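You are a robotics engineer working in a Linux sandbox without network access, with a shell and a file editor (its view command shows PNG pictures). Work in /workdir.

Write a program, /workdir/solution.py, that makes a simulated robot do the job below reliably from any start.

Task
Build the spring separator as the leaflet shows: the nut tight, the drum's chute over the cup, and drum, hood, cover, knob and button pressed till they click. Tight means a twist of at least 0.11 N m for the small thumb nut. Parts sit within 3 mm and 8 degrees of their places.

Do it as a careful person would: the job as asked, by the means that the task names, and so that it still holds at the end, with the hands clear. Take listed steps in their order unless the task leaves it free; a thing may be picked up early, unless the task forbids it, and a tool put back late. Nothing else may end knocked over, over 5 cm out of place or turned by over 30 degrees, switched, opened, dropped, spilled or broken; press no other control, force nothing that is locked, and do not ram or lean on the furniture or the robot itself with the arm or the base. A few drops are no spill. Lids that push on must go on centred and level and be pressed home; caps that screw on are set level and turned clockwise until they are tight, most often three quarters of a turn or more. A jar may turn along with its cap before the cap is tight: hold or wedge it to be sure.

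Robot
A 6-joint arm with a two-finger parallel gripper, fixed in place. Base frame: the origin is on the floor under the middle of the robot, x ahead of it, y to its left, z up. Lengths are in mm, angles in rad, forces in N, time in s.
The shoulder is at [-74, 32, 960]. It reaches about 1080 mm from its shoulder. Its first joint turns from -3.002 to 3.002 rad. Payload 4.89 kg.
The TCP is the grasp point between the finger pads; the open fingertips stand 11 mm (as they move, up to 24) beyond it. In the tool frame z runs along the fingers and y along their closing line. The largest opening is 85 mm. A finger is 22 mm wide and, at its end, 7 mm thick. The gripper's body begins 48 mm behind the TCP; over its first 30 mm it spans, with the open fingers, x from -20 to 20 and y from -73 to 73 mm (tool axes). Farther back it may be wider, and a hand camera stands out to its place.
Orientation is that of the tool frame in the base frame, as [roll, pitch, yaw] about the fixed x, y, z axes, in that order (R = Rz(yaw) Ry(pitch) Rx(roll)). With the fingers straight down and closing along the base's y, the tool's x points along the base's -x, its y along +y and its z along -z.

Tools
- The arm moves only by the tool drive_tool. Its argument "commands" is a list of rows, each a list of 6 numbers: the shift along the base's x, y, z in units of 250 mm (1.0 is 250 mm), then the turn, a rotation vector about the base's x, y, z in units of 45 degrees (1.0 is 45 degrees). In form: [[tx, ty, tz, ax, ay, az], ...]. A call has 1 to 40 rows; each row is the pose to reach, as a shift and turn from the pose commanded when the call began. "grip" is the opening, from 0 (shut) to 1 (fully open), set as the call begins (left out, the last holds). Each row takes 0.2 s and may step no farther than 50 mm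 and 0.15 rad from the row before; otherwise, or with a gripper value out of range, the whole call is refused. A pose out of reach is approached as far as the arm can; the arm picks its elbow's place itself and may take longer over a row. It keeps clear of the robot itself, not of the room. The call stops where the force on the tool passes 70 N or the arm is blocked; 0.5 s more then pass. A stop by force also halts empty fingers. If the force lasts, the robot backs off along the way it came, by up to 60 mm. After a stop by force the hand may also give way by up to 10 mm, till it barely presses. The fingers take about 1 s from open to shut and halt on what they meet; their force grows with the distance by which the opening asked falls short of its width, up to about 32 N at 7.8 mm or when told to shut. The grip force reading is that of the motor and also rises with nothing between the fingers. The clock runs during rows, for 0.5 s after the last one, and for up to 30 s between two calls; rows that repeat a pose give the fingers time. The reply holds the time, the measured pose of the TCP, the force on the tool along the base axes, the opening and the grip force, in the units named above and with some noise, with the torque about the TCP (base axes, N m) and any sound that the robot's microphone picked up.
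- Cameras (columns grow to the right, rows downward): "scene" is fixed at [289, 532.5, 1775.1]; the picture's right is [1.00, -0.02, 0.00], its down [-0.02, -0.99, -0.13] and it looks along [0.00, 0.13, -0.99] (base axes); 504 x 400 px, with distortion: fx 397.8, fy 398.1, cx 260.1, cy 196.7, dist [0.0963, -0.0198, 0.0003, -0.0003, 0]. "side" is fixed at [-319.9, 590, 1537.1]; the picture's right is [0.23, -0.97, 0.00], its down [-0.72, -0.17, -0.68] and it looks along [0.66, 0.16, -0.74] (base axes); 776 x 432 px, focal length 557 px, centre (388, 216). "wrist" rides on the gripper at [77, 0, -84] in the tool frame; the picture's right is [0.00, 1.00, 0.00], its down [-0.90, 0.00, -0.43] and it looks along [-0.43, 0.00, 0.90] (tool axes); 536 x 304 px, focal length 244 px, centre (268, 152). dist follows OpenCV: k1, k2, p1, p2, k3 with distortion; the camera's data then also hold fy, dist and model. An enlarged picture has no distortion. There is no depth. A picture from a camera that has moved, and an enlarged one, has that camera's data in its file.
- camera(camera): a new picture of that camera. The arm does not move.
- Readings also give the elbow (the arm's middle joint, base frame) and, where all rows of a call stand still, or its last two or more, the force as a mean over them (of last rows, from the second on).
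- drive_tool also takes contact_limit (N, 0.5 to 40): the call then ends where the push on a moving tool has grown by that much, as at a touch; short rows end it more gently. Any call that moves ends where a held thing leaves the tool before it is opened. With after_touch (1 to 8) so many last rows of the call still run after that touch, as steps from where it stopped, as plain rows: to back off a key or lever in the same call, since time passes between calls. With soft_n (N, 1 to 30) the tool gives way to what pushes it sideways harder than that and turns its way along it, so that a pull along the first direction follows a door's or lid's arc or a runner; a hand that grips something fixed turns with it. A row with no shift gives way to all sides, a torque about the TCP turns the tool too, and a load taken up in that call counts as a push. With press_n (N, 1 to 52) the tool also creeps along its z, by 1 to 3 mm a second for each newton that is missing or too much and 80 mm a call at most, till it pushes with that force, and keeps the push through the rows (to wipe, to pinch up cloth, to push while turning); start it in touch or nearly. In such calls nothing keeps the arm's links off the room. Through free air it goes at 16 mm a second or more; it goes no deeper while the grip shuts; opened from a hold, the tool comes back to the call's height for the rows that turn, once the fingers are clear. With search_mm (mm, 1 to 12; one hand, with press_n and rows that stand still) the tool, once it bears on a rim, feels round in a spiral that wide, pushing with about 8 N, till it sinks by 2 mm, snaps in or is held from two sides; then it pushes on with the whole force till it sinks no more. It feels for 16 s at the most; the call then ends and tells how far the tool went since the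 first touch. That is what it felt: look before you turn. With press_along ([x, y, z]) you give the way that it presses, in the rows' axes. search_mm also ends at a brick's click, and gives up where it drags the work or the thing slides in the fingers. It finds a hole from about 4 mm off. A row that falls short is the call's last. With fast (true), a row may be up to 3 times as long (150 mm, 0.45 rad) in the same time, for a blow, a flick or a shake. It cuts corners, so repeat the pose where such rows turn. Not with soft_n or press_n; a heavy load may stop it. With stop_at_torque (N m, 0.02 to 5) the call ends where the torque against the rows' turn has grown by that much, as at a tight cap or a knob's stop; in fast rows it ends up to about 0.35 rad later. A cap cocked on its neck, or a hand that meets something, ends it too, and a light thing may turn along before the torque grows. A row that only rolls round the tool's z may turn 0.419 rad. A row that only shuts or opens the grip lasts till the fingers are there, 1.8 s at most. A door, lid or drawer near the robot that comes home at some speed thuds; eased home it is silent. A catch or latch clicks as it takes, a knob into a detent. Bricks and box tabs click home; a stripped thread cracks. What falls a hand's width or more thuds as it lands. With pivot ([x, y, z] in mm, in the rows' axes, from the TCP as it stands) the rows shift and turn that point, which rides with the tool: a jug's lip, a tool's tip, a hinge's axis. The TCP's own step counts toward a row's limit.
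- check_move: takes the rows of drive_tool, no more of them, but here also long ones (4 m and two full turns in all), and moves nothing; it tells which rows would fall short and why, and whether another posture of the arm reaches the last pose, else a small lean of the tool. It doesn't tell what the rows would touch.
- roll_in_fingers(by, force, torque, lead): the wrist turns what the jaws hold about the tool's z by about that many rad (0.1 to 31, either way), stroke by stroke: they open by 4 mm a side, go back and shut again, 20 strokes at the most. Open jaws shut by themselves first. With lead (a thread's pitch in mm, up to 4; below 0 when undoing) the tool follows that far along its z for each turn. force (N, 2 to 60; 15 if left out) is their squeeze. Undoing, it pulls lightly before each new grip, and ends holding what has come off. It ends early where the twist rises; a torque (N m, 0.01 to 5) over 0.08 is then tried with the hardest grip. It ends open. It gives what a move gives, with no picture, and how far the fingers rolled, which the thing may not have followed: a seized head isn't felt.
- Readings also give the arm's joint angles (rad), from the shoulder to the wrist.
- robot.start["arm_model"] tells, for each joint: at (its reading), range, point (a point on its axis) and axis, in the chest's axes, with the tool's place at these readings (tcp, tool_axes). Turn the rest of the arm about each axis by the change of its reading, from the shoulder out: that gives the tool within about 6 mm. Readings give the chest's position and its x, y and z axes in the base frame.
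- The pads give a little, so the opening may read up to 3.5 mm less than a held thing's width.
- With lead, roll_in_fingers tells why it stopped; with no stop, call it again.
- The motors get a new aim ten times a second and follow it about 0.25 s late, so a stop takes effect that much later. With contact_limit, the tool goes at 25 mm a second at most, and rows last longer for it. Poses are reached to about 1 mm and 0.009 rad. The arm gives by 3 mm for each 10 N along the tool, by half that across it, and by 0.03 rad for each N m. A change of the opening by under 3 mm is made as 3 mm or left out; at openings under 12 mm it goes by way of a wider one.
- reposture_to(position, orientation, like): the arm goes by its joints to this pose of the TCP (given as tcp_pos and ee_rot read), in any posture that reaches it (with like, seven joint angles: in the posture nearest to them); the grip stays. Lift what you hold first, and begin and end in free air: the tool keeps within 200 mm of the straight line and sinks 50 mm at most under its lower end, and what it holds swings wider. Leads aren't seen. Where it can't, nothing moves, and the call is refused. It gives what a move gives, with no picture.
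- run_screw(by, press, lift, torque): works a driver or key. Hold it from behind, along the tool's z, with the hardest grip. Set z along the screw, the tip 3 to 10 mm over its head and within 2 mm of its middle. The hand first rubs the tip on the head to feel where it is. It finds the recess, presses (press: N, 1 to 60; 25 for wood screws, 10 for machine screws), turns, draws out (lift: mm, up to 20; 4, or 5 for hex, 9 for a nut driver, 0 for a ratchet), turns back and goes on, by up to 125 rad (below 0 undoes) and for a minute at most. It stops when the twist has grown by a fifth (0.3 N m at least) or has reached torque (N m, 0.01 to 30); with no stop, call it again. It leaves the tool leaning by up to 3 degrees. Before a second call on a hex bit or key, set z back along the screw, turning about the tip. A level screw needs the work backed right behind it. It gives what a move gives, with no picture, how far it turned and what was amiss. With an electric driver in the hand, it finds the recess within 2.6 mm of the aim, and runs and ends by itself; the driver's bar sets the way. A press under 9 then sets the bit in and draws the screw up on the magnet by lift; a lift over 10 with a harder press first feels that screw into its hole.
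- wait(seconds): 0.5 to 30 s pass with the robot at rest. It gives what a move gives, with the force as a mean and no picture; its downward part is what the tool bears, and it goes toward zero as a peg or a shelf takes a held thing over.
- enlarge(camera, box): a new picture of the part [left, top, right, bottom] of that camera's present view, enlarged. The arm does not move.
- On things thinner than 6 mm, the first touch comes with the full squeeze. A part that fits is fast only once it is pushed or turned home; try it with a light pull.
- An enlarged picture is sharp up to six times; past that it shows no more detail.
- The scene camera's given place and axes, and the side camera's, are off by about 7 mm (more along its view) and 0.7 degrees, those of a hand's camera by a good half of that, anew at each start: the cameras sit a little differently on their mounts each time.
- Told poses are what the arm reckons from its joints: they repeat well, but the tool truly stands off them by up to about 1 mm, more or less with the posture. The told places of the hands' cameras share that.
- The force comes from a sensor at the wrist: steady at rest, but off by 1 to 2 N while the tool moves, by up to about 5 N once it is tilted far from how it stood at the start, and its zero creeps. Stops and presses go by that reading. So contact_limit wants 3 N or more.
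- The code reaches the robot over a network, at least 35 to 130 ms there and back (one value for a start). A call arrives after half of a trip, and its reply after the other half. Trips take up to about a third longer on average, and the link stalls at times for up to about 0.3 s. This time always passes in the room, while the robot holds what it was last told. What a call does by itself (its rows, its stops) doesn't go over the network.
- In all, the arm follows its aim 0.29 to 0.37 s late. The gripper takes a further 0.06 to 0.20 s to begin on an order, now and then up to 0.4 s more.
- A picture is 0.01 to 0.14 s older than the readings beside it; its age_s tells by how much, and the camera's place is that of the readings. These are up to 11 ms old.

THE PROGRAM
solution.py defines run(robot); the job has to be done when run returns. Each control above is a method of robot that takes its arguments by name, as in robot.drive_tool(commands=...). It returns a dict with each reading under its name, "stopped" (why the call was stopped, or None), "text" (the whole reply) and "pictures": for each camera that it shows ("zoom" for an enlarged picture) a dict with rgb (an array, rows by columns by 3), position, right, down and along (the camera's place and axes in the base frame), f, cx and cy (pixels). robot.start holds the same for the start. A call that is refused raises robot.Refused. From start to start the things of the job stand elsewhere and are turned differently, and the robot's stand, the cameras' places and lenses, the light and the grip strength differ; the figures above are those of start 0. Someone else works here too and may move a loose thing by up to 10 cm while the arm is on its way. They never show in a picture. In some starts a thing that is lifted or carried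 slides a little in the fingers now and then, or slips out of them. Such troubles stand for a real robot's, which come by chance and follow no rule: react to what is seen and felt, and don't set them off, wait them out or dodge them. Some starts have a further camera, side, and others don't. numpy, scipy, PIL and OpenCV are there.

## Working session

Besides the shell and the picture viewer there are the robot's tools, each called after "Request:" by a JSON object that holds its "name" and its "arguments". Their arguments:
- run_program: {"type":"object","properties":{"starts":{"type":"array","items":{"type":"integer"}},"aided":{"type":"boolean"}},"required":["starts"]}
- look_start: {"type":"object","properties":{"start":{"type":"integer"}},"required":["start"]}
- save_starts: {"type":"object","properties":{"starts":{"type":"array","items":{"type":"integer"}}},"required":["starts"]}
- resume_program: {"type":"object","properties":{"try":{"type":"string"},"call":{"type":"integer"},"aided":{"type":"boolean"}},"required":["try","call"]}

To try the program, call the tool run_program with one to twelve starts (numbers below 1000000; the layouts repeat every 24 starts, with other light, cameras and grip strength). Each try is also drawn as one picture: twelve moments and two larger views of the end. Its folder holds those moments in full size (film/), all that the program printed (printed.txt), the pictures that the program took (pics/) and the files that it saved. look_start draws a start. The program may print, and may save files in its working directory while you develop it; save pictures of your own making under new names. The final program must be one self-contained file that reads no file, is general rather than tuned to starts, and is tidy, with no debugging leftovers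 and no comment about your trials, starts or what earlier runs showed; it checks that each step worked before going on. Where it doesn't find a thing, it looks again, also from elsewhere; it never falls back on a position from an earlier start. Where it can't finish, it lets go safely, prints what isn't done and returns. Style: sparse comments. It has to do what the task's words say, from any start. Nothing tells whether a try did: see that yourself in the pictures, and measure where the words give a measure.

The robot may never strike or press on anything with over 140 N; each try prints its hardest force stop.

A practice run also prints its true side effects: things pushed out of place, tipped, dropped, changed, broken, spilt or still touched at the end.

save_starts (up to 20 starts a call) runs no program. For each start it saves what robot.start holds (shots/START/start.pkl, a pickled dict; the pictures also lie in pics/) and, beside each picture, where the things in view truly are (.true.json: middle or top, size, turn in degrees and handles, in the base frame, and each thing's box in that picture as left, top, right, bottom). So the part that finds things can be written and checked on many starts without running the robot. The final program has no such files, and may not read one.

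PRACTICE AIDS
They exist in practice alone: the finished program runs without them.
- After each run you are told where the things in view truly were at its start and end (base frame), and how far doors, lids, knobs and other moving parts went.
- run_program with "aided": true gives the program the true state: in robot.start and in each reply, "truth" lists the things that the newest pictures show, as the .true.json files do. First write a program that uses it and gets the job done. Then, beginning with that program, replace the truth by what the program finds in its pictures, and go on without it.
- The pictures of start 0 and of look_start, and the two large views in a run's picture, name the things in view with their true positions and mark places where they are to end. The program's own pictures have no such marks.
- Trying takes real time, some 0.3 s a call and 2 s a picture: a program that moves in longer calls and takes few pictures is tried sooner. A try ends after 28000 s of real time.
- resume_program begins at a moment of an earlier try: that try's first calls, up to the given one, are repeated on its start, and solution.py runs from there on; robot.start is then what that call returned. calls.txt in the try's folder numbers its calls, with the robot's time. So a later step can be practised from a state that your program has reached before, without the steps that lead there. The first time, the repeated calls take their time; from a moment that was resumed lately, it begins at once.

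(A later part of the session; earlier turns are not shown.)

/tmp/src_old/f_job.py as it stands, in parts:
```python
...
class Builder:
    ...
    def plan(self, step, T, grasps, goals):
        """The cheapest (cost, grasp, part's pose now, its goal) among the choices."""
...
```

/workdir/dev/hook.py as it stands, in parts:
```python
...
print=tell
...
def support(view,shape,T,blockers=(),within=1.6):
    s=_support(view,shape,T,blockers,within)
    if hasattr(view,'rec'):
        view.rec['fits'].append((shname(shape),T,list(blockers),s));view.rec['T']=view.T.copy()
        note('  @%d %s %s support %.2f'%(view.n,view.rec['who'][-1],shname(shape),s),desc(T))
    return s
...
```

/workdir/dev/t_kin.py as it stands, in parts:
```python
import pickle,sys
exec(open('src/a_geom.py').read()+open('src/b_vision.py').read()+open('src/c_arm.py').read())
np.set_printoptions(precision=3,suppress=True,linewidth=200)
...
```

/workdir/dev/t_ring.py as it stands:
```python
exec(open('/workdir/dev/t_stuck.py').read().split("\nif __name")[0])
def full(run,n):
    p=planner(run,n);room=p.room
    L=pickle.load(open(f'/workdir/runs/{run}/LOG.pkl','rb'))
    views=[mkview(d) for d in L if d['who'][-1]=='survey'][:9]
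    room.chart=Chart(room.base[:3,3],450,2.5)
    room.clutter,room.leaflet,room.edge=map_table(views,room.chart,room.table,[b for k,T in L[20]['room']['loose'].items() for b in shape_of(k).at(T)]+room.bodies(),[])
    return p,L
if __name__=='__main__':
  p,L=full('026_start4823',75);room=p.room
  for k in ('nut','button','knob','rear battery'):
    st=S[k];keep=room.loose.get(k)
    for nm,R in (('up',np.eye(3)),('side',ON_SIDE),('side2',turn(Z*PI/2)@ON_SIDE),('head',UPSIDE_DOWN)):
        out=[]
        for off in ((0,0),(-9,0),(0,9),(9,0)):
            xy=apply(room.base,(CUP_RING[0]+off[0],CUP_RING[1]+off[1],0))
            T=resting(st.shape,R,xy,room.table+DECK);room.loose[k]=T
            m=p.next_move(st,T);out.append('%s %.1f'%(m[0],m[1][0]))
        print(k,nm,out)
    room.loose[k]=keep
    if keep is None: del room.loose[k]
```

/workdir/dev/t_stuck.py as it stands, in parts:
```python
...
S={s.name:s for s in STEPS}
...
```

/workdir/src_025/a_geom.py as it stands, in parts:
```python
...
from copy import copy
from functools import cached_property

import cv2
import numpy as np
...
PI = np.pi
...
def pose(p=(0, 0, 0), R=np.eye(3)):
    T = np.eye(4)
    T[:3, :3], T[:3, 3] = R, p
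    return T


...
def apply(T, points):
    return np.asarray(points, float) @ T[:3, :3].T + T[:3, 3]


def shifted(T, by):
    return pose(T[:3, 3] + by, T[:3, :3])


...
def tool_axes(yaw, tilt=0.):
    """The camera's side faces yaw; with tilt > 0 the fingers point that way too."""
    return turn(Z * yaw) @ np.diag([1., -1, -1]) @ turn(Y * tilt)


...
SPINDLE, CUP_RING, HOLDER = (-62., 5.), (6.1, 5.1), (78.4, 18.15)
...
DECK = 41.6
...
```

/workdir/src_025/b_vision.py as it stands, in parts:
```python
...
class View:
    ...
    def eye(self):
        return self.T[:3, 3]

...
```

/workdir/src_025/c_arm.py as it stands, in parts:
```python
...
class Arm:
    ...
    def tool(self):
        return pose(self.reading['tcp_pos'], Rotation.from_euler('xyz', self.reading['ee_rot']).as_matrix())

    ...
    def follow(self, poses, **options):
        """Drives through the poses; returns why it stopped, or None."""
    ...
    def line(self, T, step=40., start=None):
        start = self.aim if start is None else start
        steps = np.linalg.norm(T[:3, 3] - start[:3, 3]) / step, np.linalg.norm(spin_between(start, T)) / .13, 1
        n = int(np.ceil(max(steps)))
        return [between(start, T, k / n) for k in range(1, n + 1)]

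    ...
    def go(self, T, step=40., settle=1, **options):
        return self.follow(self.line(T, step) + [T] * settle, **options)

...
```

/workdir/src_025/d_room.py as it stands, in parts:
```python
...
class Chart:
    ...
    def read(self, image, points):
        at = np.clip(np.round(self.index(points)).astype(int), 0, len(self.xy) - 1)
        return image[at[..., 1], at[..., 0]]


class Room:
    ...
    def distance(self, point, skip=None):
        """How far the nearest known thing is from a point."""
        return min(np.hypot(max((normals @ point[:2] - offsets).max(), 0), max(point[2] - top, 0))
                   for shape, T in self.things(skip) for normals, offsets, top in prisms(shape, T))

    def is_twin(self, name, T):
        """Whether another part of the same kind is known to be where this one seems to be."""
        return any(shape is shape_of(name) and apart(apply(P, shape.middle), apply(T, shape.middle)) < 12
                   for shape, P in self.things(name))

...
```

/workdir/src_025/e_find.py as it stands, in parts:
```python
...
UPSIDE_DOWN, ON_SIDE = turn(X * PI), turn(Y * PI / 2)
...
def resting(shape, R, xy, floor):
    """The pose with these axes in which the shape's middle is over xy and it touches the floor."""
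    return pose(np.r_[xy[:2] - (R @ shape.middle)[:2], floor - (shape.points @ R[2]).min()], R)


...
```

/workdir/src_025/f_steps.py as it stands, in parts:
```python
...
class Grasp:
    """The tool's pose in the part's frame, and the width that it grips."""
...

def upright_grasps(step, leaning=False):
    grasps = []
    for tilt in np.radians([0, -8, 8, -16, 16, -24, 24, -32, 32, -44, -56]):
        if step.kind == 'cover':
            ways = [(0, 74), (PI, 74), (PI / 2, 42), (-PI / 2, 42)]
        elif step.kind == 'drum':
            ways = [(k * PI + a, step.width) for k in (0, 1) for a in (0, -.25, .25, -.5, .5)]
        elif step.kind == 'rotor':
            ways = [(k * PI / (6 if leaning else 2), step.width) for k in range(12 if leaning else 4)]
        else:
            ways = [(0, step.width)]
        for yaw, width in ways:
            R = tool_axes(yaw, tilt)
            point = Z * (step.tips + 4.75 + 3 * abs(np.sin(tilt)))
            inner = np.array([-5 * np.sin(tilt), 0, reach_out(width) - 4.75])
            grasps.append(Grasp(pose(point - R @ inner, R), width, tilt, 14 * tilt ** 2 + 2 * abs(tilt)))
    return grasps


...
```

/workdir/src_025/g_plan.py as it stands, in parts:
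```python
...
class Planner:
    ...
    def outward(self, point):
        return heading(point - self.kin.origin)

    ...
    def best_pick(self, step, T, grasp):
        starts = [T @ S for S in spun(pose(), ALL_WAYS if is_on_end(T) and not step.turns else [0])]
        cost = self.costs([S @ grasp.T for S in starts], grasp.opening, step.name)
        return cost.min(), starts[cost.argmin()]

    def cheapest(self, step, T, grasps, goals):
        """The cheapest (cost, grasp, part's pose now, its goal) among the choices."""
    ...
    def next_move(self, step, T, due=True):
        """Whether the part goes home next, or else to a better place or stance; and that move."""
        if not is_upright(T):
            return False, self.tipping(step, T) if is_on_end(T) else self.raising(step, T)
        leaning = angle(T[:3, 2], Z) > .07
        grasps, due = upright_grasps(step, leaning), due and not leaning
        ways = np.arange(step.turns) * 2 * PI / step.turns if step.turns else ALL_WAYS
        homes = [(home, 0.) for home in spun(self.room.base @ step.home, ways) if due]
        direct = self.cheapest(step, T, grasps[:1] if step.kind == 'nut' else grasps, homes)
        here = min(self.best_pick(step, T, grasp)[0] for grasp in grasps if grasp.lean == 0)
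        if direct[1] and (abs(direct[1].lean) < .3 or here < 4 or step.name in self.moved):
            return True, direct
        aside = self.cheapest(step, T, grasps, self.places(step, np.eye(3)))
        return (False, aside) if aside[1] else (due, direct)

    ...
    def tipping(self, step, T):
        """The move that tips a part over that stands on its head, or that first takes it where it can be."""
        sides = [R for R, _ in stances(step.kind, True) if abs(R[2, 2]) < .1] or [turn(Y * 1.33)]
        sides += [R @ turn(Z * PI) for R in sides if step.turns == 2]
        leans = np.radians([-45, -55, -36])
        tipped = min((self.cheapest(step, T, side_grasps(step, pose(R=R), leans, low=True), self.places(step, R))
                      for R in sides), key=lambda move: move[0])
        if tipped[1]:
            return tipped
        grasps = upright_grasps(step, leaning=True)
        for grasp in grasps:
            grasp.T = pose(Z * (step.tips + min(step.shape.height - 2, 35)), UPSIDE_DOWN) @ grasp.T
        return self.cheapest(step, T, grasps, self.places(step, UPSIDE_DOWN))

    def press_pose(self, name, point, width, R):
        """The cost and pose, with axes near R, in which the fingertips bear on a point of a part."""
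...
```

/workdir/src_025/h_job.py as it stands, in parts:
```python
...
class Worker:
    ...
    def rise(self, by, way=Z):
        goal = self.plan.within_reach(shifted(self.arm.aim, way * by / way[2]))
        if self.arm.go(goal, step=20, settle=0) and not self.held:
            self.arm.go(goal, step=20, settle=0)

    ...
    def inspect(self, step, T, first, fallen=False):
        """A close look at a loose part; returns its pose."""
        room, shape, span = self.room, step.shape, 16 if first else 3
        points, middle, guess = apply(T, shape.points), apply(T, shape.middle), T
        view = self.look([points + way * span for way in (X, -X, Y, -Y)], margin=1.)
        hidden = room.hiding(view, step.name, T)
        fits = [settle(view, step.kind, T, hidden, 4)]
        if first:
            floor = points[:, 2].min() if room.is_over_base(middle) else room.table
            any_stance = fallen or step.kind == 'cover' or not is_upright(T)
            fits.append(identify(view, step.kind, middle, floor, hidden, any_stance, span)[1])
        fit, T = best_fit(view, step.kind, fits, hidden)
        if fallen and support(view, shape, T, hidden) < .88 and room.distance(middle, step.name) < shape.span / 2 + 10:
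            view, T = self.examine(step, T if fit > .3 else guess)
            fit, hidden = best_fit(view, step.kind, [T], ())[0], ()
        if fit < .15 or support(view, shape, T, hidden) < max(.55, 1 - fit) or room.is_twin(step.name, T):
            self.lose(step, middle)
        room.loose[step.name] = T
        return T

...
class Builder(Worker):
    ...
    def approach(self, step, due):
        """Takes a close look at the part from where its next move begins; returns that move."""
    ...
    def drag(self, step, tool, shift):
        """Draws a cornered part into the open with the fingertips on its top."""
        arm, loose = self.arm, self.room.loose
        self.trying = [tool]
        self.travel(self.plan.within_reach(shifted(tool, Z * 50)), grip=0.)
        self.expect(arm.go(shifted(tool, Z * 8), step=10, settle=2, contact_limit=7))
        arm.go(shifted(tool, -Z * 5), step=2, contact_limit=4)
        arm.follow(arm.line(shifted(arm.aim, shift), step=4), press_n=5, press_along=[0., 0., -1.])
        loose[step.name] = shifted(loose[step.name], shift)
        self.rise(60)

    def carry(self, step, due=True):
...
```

```bash
cd /workdir && cp solution_025.py solution.py; grep -v '^  #' runs/027_start4823/log.txt | cut -c1-170 | sed -n 1,140p; grep -n 'stopped\|70' runs/027_start4823/log.txt | grep -i 'force\|stop' | cut -c1-330 | head
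```

```text
  @6 check_base base support 0.95 [281.71 734.95 739.36] yaw -0.4 tilt 0.0
find_base None cpu 0.3
  @9 scene_base base support 0.97 [265.17 732.08 743.53] yaw -0.6 tilt 0.0
survey 
   nut [563.9  811.64 739.55] yaw 0.0 tilt 0.0
   rear battery [160.45 559.38 739.55] yaw 0.0 tilt 0.0
   front battery [421.17 774.34 739.55] yaw 0.0 tilt 0.0
   button [450.11 608.44 739.55] yaw 0.0 tilt 0.0
   knob [284.03 633.65 739.55] yaw 0.0 tilt 0.0
   cover [422.56 895.25 760.55] yaw -90.7 tilt 90.0
   cup [381.44 626.65 739.05] yaw 0.0 tilt 0.0
   drum [ 25.86 844.92 769.07] yaw 140.1 tilt 90.0
   ring [ 72.68 741.11 739.55] yaw 0.0 tilt 0.0
   hood [ 33.13 637.35 739.55] yaw 0.0 tilt 0.0
   hopper [183.69 892.45 739.55] yaw 0.0 tilt 0.0 cpu 77.3
  @20 check_base base support 0.96 [282.47 735.16 739.63] yaw -0.4 tilt 0.0
  @21 check_base nut fit 0.14 [220.25 740.73 806.46] yaw -0.4 tilt 0.0
search ('nut', '[275.   744.5  781.15] yaw 0.0 tilt 0.0') cpu 2.3
next_move ('nut', True, inf) cpu 0.3
  @28 inspect nut fit 0.97 [275.58 743.81 781.2 ] yaw 0.0 tilt 0.0
  @28 inspect nut fit 0.97 [275.58 743.81 781.2 ] yaw 0.0 tilt 0.0
  @28 inspect nut support 0.97 [275.58 743.81 781.2 ] yaw 0.0 tilt 0.0
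  @28 inspect nut support 0.97 [275.58 743.81 781.2 ] yaw 0.0 tilt 0.0
next_move ('nut', True, inf) cpu 0.3
next_move ('nut', True, inf) cpu 0.3
next_move ('nut', False, inf) cpu 0.2
next_move ('nut', False, inf) cpu 0.2
next_move ('nut', False, inf) cpu 0.3
next_move ('nut', False, inf) cpu 0.3
next_move ('nut', False, inf) cpu 0.3
next_move ('nut', False, 8.4, 22.6, 'lean', 8, 8, 'q6', array([-0.23,  0.51]), array([442.45, 675.19])) cpu 0.8
next_move ('nut', False, 8.5, 22.6, 'lean', 16, 16, 'q6', array([1.22, 0.25]), array([122.45, 675.19])) cpu 0.8
  @35 inspect nut fit 0.00 [279.04 766.41 792.68] yaw -95.3 tilt 90.0
  @35 inspect nut fit 0.00 [279.04 766.41 792.68] yaw -95.3 tilt 90.0
  @35 inspect nut support 0.53 [279.04 766.41 792.68] yaw -95.3 tilt 90.0
examine ('nut', 38, '[228.65 745.84 785.87] yaw -78.2 tilt 97.6', array([234.79, 749.07, 784.95])) cpu 2.1
  @38 examine nut fit 0.24 [228.65 745.84 785.87] yaw -78.2 tilt 97.6
  @38 examine nut support 0.52 [228.65 745.84 785.87] yaw -78.2 tilt 97.6
TROUBLE 42 nut the nut is not where it should be
search ('nut', '[232.5  732.   815.15] yaw 0.0 tilt 0.0') cpu 0.0
next_move ('nut', True, 2.8, 22.6, 'lean', 0, 0, 'q6', array([-1.28,  0.49]), array([220.48, 740.59])) cpu 0.1
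  @46 inspect nut fit 0.27 [222.11 716.1  826.37] yaw 86.4 tilt 90.0
  @46 inspect nut fit 0.27 [222.11 716.1  826.37] yaw 86.4 tilt 90.0
  @46 inspect nut support 0.57 [222.11 716.1  826.37] yaw 86.4 tilt 90.0
examine ('nut', 48, '[241.15 727.43 803.53] yaw 95.0 tilt 98.7', array([234.63, 729.75, 802.47])) cpu 1.7
  @48 examine nut fit 0.26 [241.15 727.43 803.53] yaw 95.0 tilt 98.7
  @48 examine nut support 0.49 [241.15 727.43 803.53] yaw 95.0 tilt 98.7
TROUBLE 52 nut the nut is not where it should be
  @56 scene_base base support 0.97 [281.66 734.87 739.65] yaw -0.4 tilt 0.0
survey 
   rear battery [160.45 559.38 739.55] yaw 0.0 tilt 0.0
   front battery [421.17 774.34 739.55] yaw 0.0 tilt 0.0
   button [450.11 608.44 739.55] yaw 0.0 tilt 0.0
   knob [284.03 633.65 739.55] yaw 0.0 tilt 0.0
   cover [422.56 895.25 760.55] yaw -90.7 tilt 90.0
   cup [381.44 626.65 739.05] yaw 0.0 tilt 0.0
   drum [ 25.86 844.92 769.07] yaw 140.1 tilt 90.0
   ring [ 72.68 741.11 739.55] yaw 0.0 tilt 0.0
   hood [ 33.13 637.35 739.55] yaw 0.0 tilt 0.0
   hopper [183.69 892.45 739.55] yaw 0.0 tilt 0.0
   nut [575.18 819.23 750.9 ] yaw -152.9 tilt 90.0 cpu 14.5
search ('nut', '[575.18 819.23 750.9 ] yaw -152.9 tilt 90.0') cpu 14.5
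next_move ('nut', False, 6.2, 22.6, 'lean', 24, 24, 'q6', array([ 0.41, -1.47]), array([458.23, 700.77])) cpu 1.8
  @67 inspect nut fit 0.24 [583.05 807.92 750.92] yaw 137.5 tilt 90.0
  @67 inspect nut fit 0.24 [583.05 807.92 750.92] yaw 137.5 tilt 90.0
  @67 inspect nut support 0.44 [583.05 807.92 750.92] yaw 137.5 tilt 90.0
  @67 inspect nut support 0.44 [583.05 807.92 750.92] yaw 137.5 tilt 90.0
TROUBLE 67 nut the nut is not where it should be
  @70 check_base base support 0.97 [282.3  735.05 739.7 ] yaw -0.4 tilt 0.0
  @71 check_base nut fit 0.14 [220.23 740.6  806.29] yaw -0.4 tilt 0.0
search ('nut', '[277.23 740.09 781.15] yaw 0.0 tilt 0.0') cpu 1.9
next_move ('nut', True, inf) cpu 0.3
  @78 inspect nut fit 0.99 [277.63 741.04 781.27] yaw 0.0 tilt 0.0
  @78 inspect nut fit 0.99 [277.64 741.05 781.25] yaw 0.0 tilt 0.0
  @78 inspect nut support 0.99 [277.64 741.05 781.25] yaw 0.0 tilt 0.0
  @78 inspect nut support 0.99 [277.64 741.05 781.25] yaw 0.0 tilt 0.0
next_move ('nut', True, inf) cpu 0.3
next_move ('nut', True, inf) cpu 0.3
next_move ('nut', False, inf) cpu 0.2
next_move ('nut', False, inf) cpu 0.2
next_move ('nut', False, inf) cpu 0.2
next_move ('nut', False, inf) cpu 0.3
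next_move ('nut', False, inf) cpu 0.3
next_move ('nut', False, inf) cpu 0.3
next_move ('nut', False, 8.6, 22.6, 'lean', 8, 8, 'q6', array([-1.78,  0.51]), array([442.23, 675.09])) cpu 0.6
next_move ('nut', False, 8.7, 22.6, 'lean', 8, 8, 'q6', array([-1.78,  0.51]), array([442.23, 675.09])) cpu 0.6
  @85 inspect nut fit 0.18 [271.02 757.49 792.61] yaw -41.1 tilt 90.0
  @85 inspect nut fit 0.18 [271.02 757.49 792.61] yaw -41.1 tilt 90.0
  @85 inspect nut support 0.53 [271.02 757.49 792.61] yaw -41.1 tilt 90.0
examine ('nut', 87, '[281.67 736.87 796.96] yaw 18.6 tilt 128.8', array([278.19, 741.06, 792.57])) cpu 3.2
  @87 examine nut fit 0.52 [281.67 736.87 796.96] yaw 18.6 tilt 128.8
  @87 examine nut support 0.52 [281.67 736.87 796.96] yaw 18.6 tilt 128.8
TROUBLE 91 nut the nut is not where it should be
search ('nut', '[232.23 727.59 815.15] yaw 0.0 tilt 0.0') cpu 0.0
next_move ('nut', True, 2.9, 22.6, 'lean', 0, 0, 'q6', array([-0.94,  0.49]), array([220.26, 740.51])) cpu 0.1
  @95 inspect nut fit 0.20 [221.44 735.94 814.95] yaw 0.0 tilt 0.0
  @95 inspect nut fit 0.20 [221.44 735.94 814.95] yaw 0.0 tilt 0.0
  @95 inspect nut support 0.55 [221.44 735.94 814.95] yaw 0.0 tilt 0.0
examine ('nut', 97, '[223.59 737.66 797.54] yaw 168.9 tilt 117.0', array([228.7 , 734.08, 794.36])) cpu 3.1
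  @97 examine nut fit 0.36 [223.59 737.66 797.54] yaw 168.9 tilt 117.0
  @97 examine nut support 0.69 [223.59 737.66 797.54] yaw 168.9 tilt 117.0
next_move ('nut', False, inf) cpu 0.3
next_move ('nut', False, inf) cpu 0.3
TROUBLE 101 nut there is no way to take the nut
next_move ('nut', False, inf) cpu 0.3
  @104 inspect nut fit 0.43 [226.25 737.96 792.87] yaw -9.4 tilt 90.0
  @104 inspect nut fit 0.47 [222.88 737.1  797.55] yaw 164.2 tilt 117.0
  @104 inspect nut support 0.87 [222.88 737.1  797.55] yaw 164.2 tilt 117.0
examine ('nut', 106, '[222.88 737.1  797.55] yaw 164.2 tilt 117.0', array([227.68, 733.12, 794.37])) cpu 2.4
  @106 examine nut fit 0.23 [222.88 737.1  797.55] yaw 164.2 tilt 117.0
  @106 examine nut support 0.40 [222.88 737.1  797.55] yaw 164.2 tilt 117.0
TROUBLE 110 nut the nut is not where it should be
search ('nut', '[207.1  720.66 795.15] yaw 0.0 tilt 0.0') cpu 2.0
next_move ('nut', True, 5.7, 22.6, 'lean', 0, 0, 'q6', array([0.14, 0.49]), array([220.26, 740.51])) cpu 0.1
  @118 inspect nut fit 0.30 [211.51 731.09 806.66] yaw -136.6 tilt 90.0
  @118 inspect nut fit 0.30 [211.51 731.09 806.66] yaw -136.6 tilt 90.0
  @118 inspect nut support 0.60 [211.51 731.09 806.66] yaw -136.6 tilt 90.0
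examine ('nut', 120, '[197.5  737.97 790.81] yaw 152.0 tilt 96.7', array([204.41, 738.73, 790.  ])) cpu 1.5
  @120 examine nut fit 0.41 [197.5  737.97 790.81] yaw 152.0 tilt 96.7
  @120 examine nut support 0.75 [197.5  737.97 790.81] yaw 152.0 tilt 96.7
next_move ('nut', False, inf) cpu 0.7
next_move ('nut', False, inf) cpu 0.7
TROUBLE 124 nut there is no way to take the nut
next_move ('nut', False, inf) cpu 0.8
  @127 inspect nut fit 0.00 [206.06 741.43 778.04] yaw 0.0 tilt 0.0
  @127 inspect nut fit 0.40 [197.69 734.68 790.79] yaw 157.5 tilt 96.7
  @127 inspect nut support 0.64 [197.69 734.68 790.79] yaw 157.5 tilt 96.7
examine ('nut', 129, '[208.55 740.71 783.67] yaw -2.7 tilt 28.6', array([207.06, 737.72, 789.81])) cpu 1.5
  @129 examine nut fit 0.13 [208.55 740.71 783.67] yaw -2.7 tilt 28.6
TROUBLE 133 nut the nut is not where it should be
search ('nut', '[234.6  718.16 795.15] yaw 0.0 tilt 0.0') cpu 0.0
next_move ('nut', True, 5.2, 22.6, 'lean', 0, 0, 'q6', array([-0.94,  0.49]), array([220.26, 740.51])) cpu 0.1
  @137 inspect nut fit 0.31 [228.03 729.89 806.44] yaw -52.4 tilt 90.0
  @137 inspect nut fit 0.31 [228.03 729.89 806.44] yaw -52.4 tilt 90.0
  @137 inspect nut support 0.64 [228.03 729.89 806.44] yaw -52.4 tilt 90.0
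examine ('nut', 139, '[234.14 720.72 800.77] yaw 46.5 tilt 103.6', array([230.13, 726.21, 799.13])) cpu 1.7
  @139 examine nut fit 0.30 [234.14 720.72 800.77] yaw 46.5 tilt 103.6
  @139 examine nut support 0.55 [234.14 720.72 800.77] yaw 46.5 tilt 103.6
TROUBLE 143 nut the nut is not where it should be
search ('nut', '[ -8.85 839.54 750.95] yaw 180.0 tilt 90.0') cpu 9.2
40:  #31 drive t=193 8 {'contact_limit': 4} [275.5, 744.0, 821.0] F [0.1, -0.4, 0.7] M [0.07, 0.02, 0.01] w 0.0 25.3 stopped in row 6: the force on the tool changed by as much as was asked; the commanded pose now lies on the row's line, as far along as the tool got
117:  #81 drive t=285 8 {'contact_limit': 4} [277.5, 741.2, 820.6] F [0.1, -0.2, 1.3] M [-0.01, 0.01, 0.02] w 0.0 28.0 stopped in row 6: the force on the tool changed by as much as was asked; the commanded pose now lies on the row's line, as far along as the tool got
118:  #82 drive t=287 9 {'press_n': 5, 'press_along': [0.0, 0.0, -1.0]} [268.3, 757.4, 820.3] F [-0.4, -0.2, 1.2] M [-0.03, -0.01, 0.0] w 0.0 28.6 stopped in row 7: the force on the tool passed its limit at 70 N (the readings are from after the stop); the commanded pose is now the measured one
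236:  #167 drive t=459 8 {'contact_limit': 4} [277.8, 742.6, 820.4] F [-0.4, 0.2, 0.6] M [-0.04, -0.04, 0.01] w 0.0 27.6 stopped in row 6: the force on the tool changed by as much as was asked; the commanded pose now lies on the row's line, as far along as the tool got
```

```bash
cd /workdir && grep -l "'press_n': 5," runs/*/log.txt; grep -H "'press_n': 5," runs/*/log.txt | cut -c1-260; echo; grep -H "no way" runs/02*/log.txt runs/01[6-9]*/log.txt | cut -d: -f1 | uniq -c
```

```text
runs/021_start482/log.txt
runs/021_start508/log.txt
runs/027_start4823/log.txt
runs/021_start482/log.txt:  #137 drive t=228 9 {'press_n': 5, 'press_along': [0.0, 0.0, -1.0]} [606.4, 607.8, 777.4] F [-0.7, -2.7, 3.8] M [-0.02, 0.01, -0.01] w 0.0 20.5
runs/021_start508/log.txt:  #332 drive t=668 9 {'press_n': 5, 'press_along': [0.0, 0.0, -1.0]} [251.7, 717.1, 819.3] F [0.2, 0.7, -0.5] M [-0.09, 0.01, -0.02] w 0.0 27.9
runs/027_start4823/log.txt:  #32 drive t=195 9 {'press_n': 5, 'press_along': [0.0, 0.0, -1.0]} [258.2, 774.2, 816.0] F [0.1, -0.2, 0.3] M [0.03, 0.01, 0.0] w 0.0 25.1
runs/027_start4823/log.txt:  #82 drive t=287 9 {'press_n': 5, 'press_along': [0.0, 0.0, -1.0]} [268.3, 757.4, 820.3] F [-0.4, -0.2, 1.2] M [-0.03, -0.01, 0.0] w 0.0 28.6 stopped in row 7: the force on the tool passed its limit at 70 N (the readings are from af
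runs/027_start4823/log.txt:  #168 drive t=461 9 {'press_n': 5, 'press_along': [0.0, 0.0, -1.0]} [260.2, 772.6, 815.4] F [0.2, -0.2, 0.1] M [0.03, 0.04, -0.01] w 0.0 30.3

     21 runs/020_start504/log.txt
     21 runs/020_start508/log.txt
      1 runs/020_start512/log.txt
      2 runs/027_start4823/log.txt
      9 runs/016_start21/log.txt
     14 runs/019_start481/log.txt
```

```bash
cd /workdir && grep -n -B22 -A22 "#137 drive" runs/021_start482/log.txt | cut -c1-190; echo ------; grep -n -B14 -A22 "#332 drive" runs/021_start508/log.txt | cut -c1-190
```

```text
163-  #118 drive t=191 9 {'grip': 1.0} [520.7, 573.4, 900.1] F [-0.6, -0.1, -0.7] M [0.03, -0.09, 0.01] w 84.8 0.0
164-  @119 check_base base support 0.97 [550.31 513.53 738.9 ] yaw -46.2 tilt 0.0
165-  @120 check_base nut fit 0.14 [510.98 561.71 807.51] yaw -46.2 tilt 0.0
166-  #121 drive t=193 3 {'grip': 1.0} [532.8, 572.0, 978.8] F [-0.4, -0.5, -0.5] M [0.08, -0.04, -0.01] w 84.8 0.1
167-search ('nut', '[587.9  577.42 738.57] yaw 0.0 tilt 0.0') cpu 5.1
168-next_move ('nut', True, inf) cpu 0.3
169-  #126 drive t=200 5 {'grip': 1.0} [598.2, 588.6, 835.1] F [-0.5, -0.2, -0.1] M [0.03, -0.09, 0.01] w 84.8 0.0
170-  @127 inspect nut fit 0.44 [588.41 578.13 738.68] yaw 0.0 tilt 0.0
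171-  @127 inspect nut fit 0.44 [588.41 578.14 738.66] yaw 0.0 tilt 0.0
172-  @127 inspect nut support 0.63 [588.41 578.14 738.66] yaw 0.0 tilt 0.0
173-  #128 drive t=205 16 {'grip': 1.0} [574.7, 584.1, 855.9] F [-0.3, 0.2, -0.1] M [-0.02, -0.05, -0.01] w 84.8 0.0
174-  #130 drive t=209 16 {'grip': 1.0} [598.5, 589.5, 856.1] F [-0.9, -0.3, -0.4] M [0.03, -0.12, 0.0] w 84.8 0.1
175-  #132 drive t=213 16 {'grip': 1.0} [595.9, 564.8, 855.9] F [-0.7, -0.1, -0.3] M [0.02, -0.1, -0.01] w 84.8 0.1
176-examine ('nut', 129, '[588.27 577.83 738.86] yaw 4.3 tilt 0.7', array([588.28, 577.92, 745.86])) cpu 1.9
177-  @129 examine nut fit 0.86 [588.27 577.83 738.86] yaw 4.3 tilt 0.7
178-  @129 examine nut support 0.86 [588.27 577.83 738.86] yaw 4.3 tilt 0.7
179-next_move ('nut', True, inf) cpu 0.3
180-next_move ('nut', True, inf) cpu 0.3
181-next_move ('nut', False, 1.2, 22.6, 'lean', 1, 0, 'q6', array([-0.1 , -0.89]), array([490.29, 393.58])) cpu 0.3
182-  #134 drive t=220 16 {'grip': 0.0} [587.9, 578.1, 826.1] F [-0.7, -0.3, -0.1] M [0.04, -0.09, 0.02] w 0.0 21.4
183-  #135 drive t=223 7 {'contact_limit': 7} [588.2, 577.3, 784.5] F [-0.5, -0.1, -0.1] M [0.02, -0.06, 0.01] w 0.0 21.3
184-  #136 drive t=225 8 {'contact_limit': 4} [587.8, 578.1, 777.4] F [-0.6, -0.1, 0.5] M [0.07, -0.09, 0.03] w 0.0 22.1 stopped in row 7: the force on the tool changed by as much as was ask
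185:  #137 drive t=228 9 {'press_n': 5, 'press_along': [0.0, 0.0, -1.0]} [606.4, 607.8, 777.4] F [-0.7, -2.7, 3.8] M [-0.02, 0.01, -0.01] w 0.0 20.5
186-  #138 drive t=229 3 {} [605.8, 607.9, 835.2] F [-0.6, -0.2, -0.7] M [0.04, -0.06, -0.02] w 0.0 21.7
187-next_move ('nut', True, 2.5, 22.6, 'lean', 1, 0, 'q6', array([-0.1 , -0.93]), array([510.99, 561.79])) cpu 0.1
188-  #139 drive t=230 2 {'grip': 1.0} [616.6, 619.8, 835.8] F [-0.7, -0.1, -0.1] M [0.0, -0.09, 0.02] w 59.2 0.0
189-  @140 inspect nut fit 0.93 [602.83 601.82 738.33] yaw 0.0 tilt 0.0
190-  @140 inspect nut fit 0.93 [602.83 601.82 738.33] yaw 0.0 tilt 0.0
191-  @140 inspect nut support 0.93 [602.83 601.82 738.33] yaw 0.0 tilt 0.0
192-  @140 inspect nut support 0.93 [602.83 601.82 738.33] yaw 0.0 tilt 0.0
193-next_move ('nut', True, 2.7, 22.6, 'lean', 0, 0, 'q6', array([-0.03, -0.93]), array([510.99, 561.79])) cpu 0.1
194-  #141 drive t=232 2 {'grip': 0.44} [602.5, 602.6, 805.9] F [-0.5, -0.2, -0.5] M [0.02, -0.06, 0.02] w 37.1 0.0
195-  #142 drive t=233 3 {} [602.5, 601.9, 790.6] F [-0.4, -0.6, -0.3] M [0.1, -0.07, 0.01] w 37.1 0.1
196-  @143 inspect nut fit 0.95 [603.12 602.13 738.56] yaw -140.0 tilt 0.0
197-  @143 inspect nut support 0.95 [603.12 602.13 738.56] yaw -140.0 tilt 0.0
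198-  #144 drive t=235 5 {'contact_limit': 7} [603.8, 602.1, 767.1] F [-1.0, -0.6, -0.7] M [0.07, -0.13, 0.01] w 37.1 0.0
199-  #145 drive t=236 1 {'grip': 0.0} [603.8, 602.1, 767.1] F [-0.8, -0.4, -0.5] M [0.04, -0.11, 0.01] w 22.7 29.9
200-  #146 drive t=237 1 {} [603.4, 601.8, 786.8] F [-0.4, -0.2, -1.0] M [0.03, -0.06, 0.0] w 22.7 29.8
201-  #147 drive t=241 12 {} [510.2, 574.4, 874.5] F [-0.5, -0.5, -1.0] M [0.08, -0.05, 0.01] w 22.7 29.8
202-  @148 check_hold nut support 1.00 [509.69 574.45 845.98] yaw -86.2 tilt 0.1
203-hold nut True shift [-0.36  0.08 -0.05] turn [-0.  0.  0.]
204-  @149 check_base base support 0.98 [550.04 513.76 738.8 ] yaw -46.2 tilt 0.0
205-  #151 drive t=242 1 {} [510.9, 562.0, 858.7] F [0.2, 0.1, -0.6] M [-0.02, 0.04, 0.02] w 22.7 29.8
206-  #152 drive t=243 2 {} [511.1, 562.0, 852.3] F [-0.4, -0.5, -0.7] M [0.07, -0.05, 0.02] w 22.7 29.8
207-  #153 drive t=244 3 {} [510.9, 562.0, 848.6] F [-1.0, -0.5, -0.7] M [0.08, -0.14, 0.02] w 22.7 29.4
------
421-  @322 inspect button fit 0.86 [250.38 759.39 789.57] yaw -121.9 tilt 90.0
422-  @322 inspect button support 0.86 [250.38 759.39 789.57] yaw -121.9 tilt 90.0
423-  #323 drive t=645 6 {'grip': 1.0} [231.4, 751.9, 899.5] F [0.1, 0.7, -0.1] M [-0.1, 0.01, -0.02] w 84.8 0.1
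424-  #325 drive t=649 16 {'grip': 1.0} [250.2, 767.6, 899.6] F [-0.5, 0.8, -0.7] M [-0.1, -0.08, -0.02] w 84.8 0.2
425-  #327 drive t=653 16 {'grip': 1.0} [259.7, 744.6, 899.3] F [0.5, 1.3, -0.1] M [-0.17, 0.07, -0.02] w 84.8 0.0
426-examine ('button', 326, '[250.36 759.08 789.61] yaw -30.2 tilt 88.5', array([246.48, 752.89, 789.81])) cpu 1.8
427-  @326 examine button fit 0.99 [250.36 759.08 789.61] yaw -30.2 tilt 88.5
428-  @326 examine button support 0.99 [250.36 759.08 789.61] yaw -30.2 tilt 88.5
429-next_move ('button', False, inf) cpu 0.6
430-next_move ('button', False, inf) cpu 0.5
431-next_move ('button', False, 7.9, 17, 'lean', 30, 58, 'q6', array([ 0.12, -0.86]), array([ 84.86, 604.63])) cpu 0.4
432-  #329 drive t=660 16 {'grip': 0.0} [245.5, 751.6, 871.4] F [0.2, 0.2, 0.0] M [0.0, 0.01, -0.02] w 0.0 27.1
433-  #330 drive t=663 7 {'contact_limit': 7} [245.9, 751.7, 829.5] F [0.1, 0.6, 0.2] M [-0.07, -0.01, -0.01] w 0.0 28.1
434-  #331 drive t=665 8 {'contact_limit': 4} [245.7, 751.6, 822.9] F [-0.3, 0.6, 1.1] M [-0.08, -0.07, -0.02] w 0.0 25.6 stopped in row 6: the force on the tool changed by as much as was as
435:  #332 drive t=668 9 {'press_n': 5, 'press_along': [0.0, 0.0, -1.0]} [251.7, 717.1, 819.3] F [0.2, 0.7, -0.5] M [-0.09, 0.01, -0.02] w 0.0 27.9
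436-  #333 drive t=669 3 {} [251.7, 717.1, 879.5] F [0.4, 0.8, -0.3] M [-0.1, 0.03, -0.02] w 0.0 27.6
437-next_move ('button', False, 7.9, 17, 'lean', 30, 58, 'q6', array([ 0.12, -0.86]), array([ 84.86, 604.63])) cpu 0.4
438-  #334 drive t=671 6 {'grip': 1.0} [237.4, 693.5, 877.1] F [1.2, 1.5, -0.4] M [-0.11, 0.08, -0.02] w 85.2 0.1
439-  @335 inspect button fit 0.99 [247.57 736.3  795.55] yaw 0.0 tilt 180.0
440-  @335 inspect button fit 0.99 [247.57 736.3  795.55] yaw 0.0 tilt 180.0
441-  @335 inspect button support 0.99 [247.57 736.3  795.55] yaw 0.0 tilt 180.0
442-  @335 inspect button support 0.99 [247.57 736.3  795.55] yaw 0.0 tilt 180.0
443-next_move ('button', False, 7.8, 17, 'lean', 45, 45, 'q6', array([ 1.8 , -1.06]), array([ 78.  , 607.13])) cpu 0.6
444-  #336 drive t=675 13 {'grip': 0.38} [214.1, 748.7, 841.8] F [0.1, -2.1, 2.4] M [0.24, 0.26, 0.18] w 31.6 0.0
445-  #337 drive t=677 3 {} [214.2, 748.6, 826.3] F [0.0, -2.0, 2.8] M [0.24, 0.29, 0.18] w 31.6 0.2
446-  @338 inspect button fit 0.93 [250.71 733.49 796.23] yaw -20.0 tilt 180.0
447-  @338 inspect button support 0.93 [250.71 733.49 796.23] yaw -20.0 tilt 180.0
448-  #339 drive t=679 5 {'contact_limit': 7} [234.8, 739.1, 808.3] F [0.0, -2.1, 2.5] M [0.23, 0.27, 0.2] w 31.6 0.1
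449-  #340 drive t=680 1 {'grip': 0.0} [234.8, 739.1, 808.3] F [-0.1, -1.9, 2.7] M [0.22, 0.28, 0.18] w 16.8 35.3
450-  #341 drive t=681 1 {} [234.9, 739.0, 828.1] F [-0.2, -1.8, 1.6] M [0.17, 0.18, 0.14] w 16.8 36.2
451-  #342 drive t=687 22 {} [95.1, 642.1, 890.3] F [-0.3, -2.3, 2.2] M [0.25, 0.21, 0.22] w 16.8 36.0
452-  #343 drive t=689 8 {} [67.4, 611.6, 809.8] F [-0.1, -2.1, 2.4] M [0.24, 0.24, 0.21] w 16.8 35.6
453-  @344 check_hold button support 0.59 [ 78.41 607.59 793.01] yaw -123.4 tilt 90.0
454-  @344 check_hold button support 0.93 [ 79.92 606.92 787.71] yaw -24.5 tilt 88.2
455-  @344 check_hold button support 0.88 [ 78.58 607.45 792.67] yaw 161.7 tilt 95.1
456-  @344 check_hold button support 0.95 [ 79.02 607.36 792.05] yaw -21.6 tilt 85.0
457-  @344 check_hold button support 0.68 [ 79.31 607.21 789.4 ] yaw 161.1 tilt 98.5
```

```bash
cd /workdir && python - <<'E'
def sub(p,old,new):
    s=open(p).read();assert s.count(old)==1,(p,old,s.count(old));open(p,'w').write(s.replace(old,new))
sub('src/f_steps.py','''def upright_grasps(step, leaning=False):
    grasps = []
    for tilt in np.radians([0, -8, 8, -16, 16, -24, 24, -32, 32, -44, -56]):
''','''def upright_grasps(step, leaning=False, low=None):
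    """Grasps on a standing part; one that fits into the cup's ring may also be taken above that ring."""
    low, grasps = low or step.tips, []
    heights = [low, 6.2] if low < 6 and step.width < 46 else [low]
    for tips, tilt in product(heights, np.radians([0, -8, 8, -16, 16, -24, 24, -32, 32, -44, -56])):
''')
sub('src/f_steps.py','''            ways = [(k * PI / (6 if leaning else 2), step.width) for k in range(12 if leaning else 4)]
''','''            ways = [(k * PI / 6, step.width) for k in range(0, 12, 1 if leaning and tips == low else 3)]
''')
sub('src/f_steps.py','''            point = Z * (step.tips + 4.75 + 3 * abs(np.sin(tilt)))
''','''            point = Z * (tips + 4.75 + 3 * abs(np.sin(tilt)))
''')
sub('src/f_steps.py','''            grasps.append(Grasp(pose(point - R @ inner, R), width, tilt, 14 * tilt ** 2 + 2 * abs(tilt)))
''','''            cost = 14 * tilt ** 2 + 2 * abs(tilt) + 8 * (tips > low)
            grasps.append(Grasp(pose(point - R @ inner, R), width, tilt, cost))
''')
sub('src/a_geom.py','from functools import cached_property\n','from functools import cached_property\nfrom itertools import product\n')
sub('src/g_plan.py','''        direct = self.cheapest(step, T, grasps[:1] if step.kind == 'nut' else grasps, homes)
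        here = min(self.best_pick(step, T, grasp)[0] for grasp in grasps if grasp.lean == 0)
''','''        straight = [grasp for grasp in grasps if grasp.lean == 0]
        direct = self.cheapest(step, T, straight if step.kind == 'nut' else grasps, homes)
        here = min(self.best_pick(step, T, grasp)[0] for grasp in straight)
''')
sub('src/g_plan.py','''        grasps = upright_grasps(step, leaning=True)
        for grasp in grasps:
            grasp.T = pose(Z * (step.tips + min(step.shape.height - 2, 35)), UPSIDE_DOWN) @ grasp.T
''','''        grasps = upright_grasps(step, leaning=True, low=max(step.shape.height - 35, 2))
        for grasp in grasps:
            grasp.T = pose(Z * step.shape.height, UPSIDE_DOWN) @ grasp.T
''')
sub('src/h_job.py','''        if fit < .15 or support(view, shape, T, hidden) < max(.55, 1 - fit) or room.is_twin(step.name, T):
''','''        least = .6 if room.distance(apply(T, shape.middle), step.name) == 0 else .15
        if fit < least or support(view, shape, T, hidden) < max(.55, 1 - fit) or room.is_twin(step.name, T):
''')
sub('src/h_job.py','''        arm, loose = self.arm, self.room.loose
        self.trying = [tool]
''','''        arm, self.trying = self.arm, [tool]
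''')
sub('src/h_job.py','''        arm.follow(arm.line(shifted(arm.aim, shift), step=4), press_n=5, press_along=[0., 0., -1.])
        loose[step.name] = shifted(loose[step.name], shift)
        self.rise(60)
''','''        arm.go(shifted(arm.aim, shift), step=3, settle=0, press_n=5, press_along=[0., 0., -1.], contact_limit=12)
        del self.room.loose[step.name]
        self.last_seen[step.name], self.looks = arm.tool[:3, 3], None
        self.rise(60)
''')
E
python dev/t_ring.py; cat >> dev/t_ring.py <<'E'
  st=S['rotor'];del room.built['rotor']
  for nm,R in (('up',np.eye(3)),('head',UPSIDE_DOWN)):
    T=resting(st.shape,R,apply(room.base,(*CUP_RING,0)),room.table+DECK);room.loose['rotor']=T
    m=p.next_move(st,T);print('rotor',nm,m[0],m[1][0])
E
python dev/t_ring.py | tail -2
cat > dev/force_drag.py <<'E'


_carry=Builder.carry;ONCE=[1]
def carry(self,step,due=True):
    if ONCE:
        ONCE.pop();self.approach(step,due);T=self.room.loose[step.name]
        top=apply(T,Z*step.shape.height);_,tool=self.plan.press_pose(step.name,top,0,tool_axes(self.plan.outward(top)+PI))
        return self.drag(step,tool,np.array([-9.,16,0]))
    _carry(self,step,due)
Builder.carry=carry
E
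./mk.sh dev/hook.py dev/resume.py dev/force_drag.py
```

```text
nut up ['True 14.5', 'True 13.3', 'True 13.1', 'True 13.1']
nut side ['False 8.1', 'False 8.1', 'False 6.7', 'False 8.1']
nut side2 ['False 7.8', 'False 6.8', 'False 7.8', 'False 6.4']
nut head ['False 15.0', 'False 13.9', 'False 13.7', 'False 13.6']
button up ['True 12.0', 'True 14.5', 'True 14.4', 'True 14.5']
button side ['False 8.7', 'False 10.1', 'False 10.8', 'False 11.0']
button side2 ['False 8.7', 'False 10.8', 'False 11.1', 'False 10.8']
button head ['False 12.3', 'False 14.7', 'False 14.7', 'False 14.7']
knob up ['True 13.8', 'True 13.0', 'True 13.0', 'True 13.0']
knob side ['False 8.4', 'False 8.4', 'False 7.0', 'False 8.3']
knob side2 ['False 8.2', 'False 6.9', 'False 8.2', 'False 6.8']
knob head ['False 10.9', 'False 8.5', 'False 8.0', 'False 8.1']
rear battery up ['True 1.7', 'True 1.7', 'True 1.7', 'True 1.7']
rear battery side ['False 6.7', 'False 6.7', 'False 7.5', 'False 8.2']
rear battery side2 ['False 6.2', 'False 6.2', 'False 6.7', 'False 5.4']
rear battery head ['False 3.6', 'False 3.4', 'False 3.4', 'False 3.3']
rotor up True 8.148119977580764
rotor head False 9.177709161791954
```

Request:
{"name": "resume_program", "arguments": {"try": "025_start4823", "call": 84}}

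```text
start 4823: the program ran to its end; ended at 374 s after 66 calls; force stops 0; side effects: none; picture: runs/028_start4823/film.png
truly, at the start (base frame, mm): separator base middle [255.0, 745.0, 779.0], turned 0.0 degrees; floor disc middle [189.0, 634.0, 745.0], turned -132.0 degrees; rotor middle [333.0, 872.0, 747.0], turned 120.0 degrees; catch cup middle [382.0, 627.0, 758.0], turned -72.0 degrees; baffle ring middle [75.0, 742.0, 749.0], turned -36.0 degrees; hopper middle [186.0, 893.0, 758.0], turned 147.0 degrees; battery middle [422.0, 774.0, 765.0], turned 74.0 degrees; battery middle [161.0, 560.0, 765.0], turned 43.0 degrees; small thumb nut middle [491.0, 676.0, 747.0], turned -166.0 degrees; separator drum middle [44.0, 880.0, 765.0], turned 140.0 degrees; drum hood middle [35.0, 638.0, 750.0], turned -22.0 degrees; battery cover middle [424.0, 868.0, 761.0], turned 89.0 degrees; speed knob middle [285.0, 634.0, 749.0], turned -29.0 degrees; run button middle [450.0, 608.0, 747.0], turned 113.0 degrees
truly, at the end (base frame, mm): separator base middle [283.0, 735.0, 779.0], turned -1.0 degrees; floor disc middle [221.0, 741.0, 787.0], turned 157.0 degrees; rotor middle [220.0, 741.0, 799.0], turned 179.0 degrees; catch cup middle [382.0, 627.0, 758.0], turned -72.0 degrees; baffle ring middle [75.0, 742.0, 749.0], turned -36.0 degrees; hopper middle [186.0, 893.0, 758.0], turned 147.0 degrees; battery middle [422.0, 774.0, 765.0], turned 74.0 degrees; battery middle [161.0, 560.0, 765.0], turned 43.0 degrees; small thumb nut middle [221.0, 741.0, 813.0], turned -150.0 degrees; separator drum middle [44.0, 880.0, 765.0], turned 140.0 degrees; drum hood middle [35.0, 638.0, 750.0], turned -22.0 degrees; battery cover middle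 [424.0, 868.0, 761.0], turned 89.0 degrees; speed knob middle [285.0, 634.0, 749.0], turned -29.0 degrees; run button middle [450.0, 608.0, 747.0], turned 113.0 degrees; wedge cord lock middle [-62.0, 750.0, 746.0], turned -25.0 degrees; separator leaflet middle [286.0, 1059.0, 873.0], turned -6.0 degrees
real 236 s, 66 calls
```

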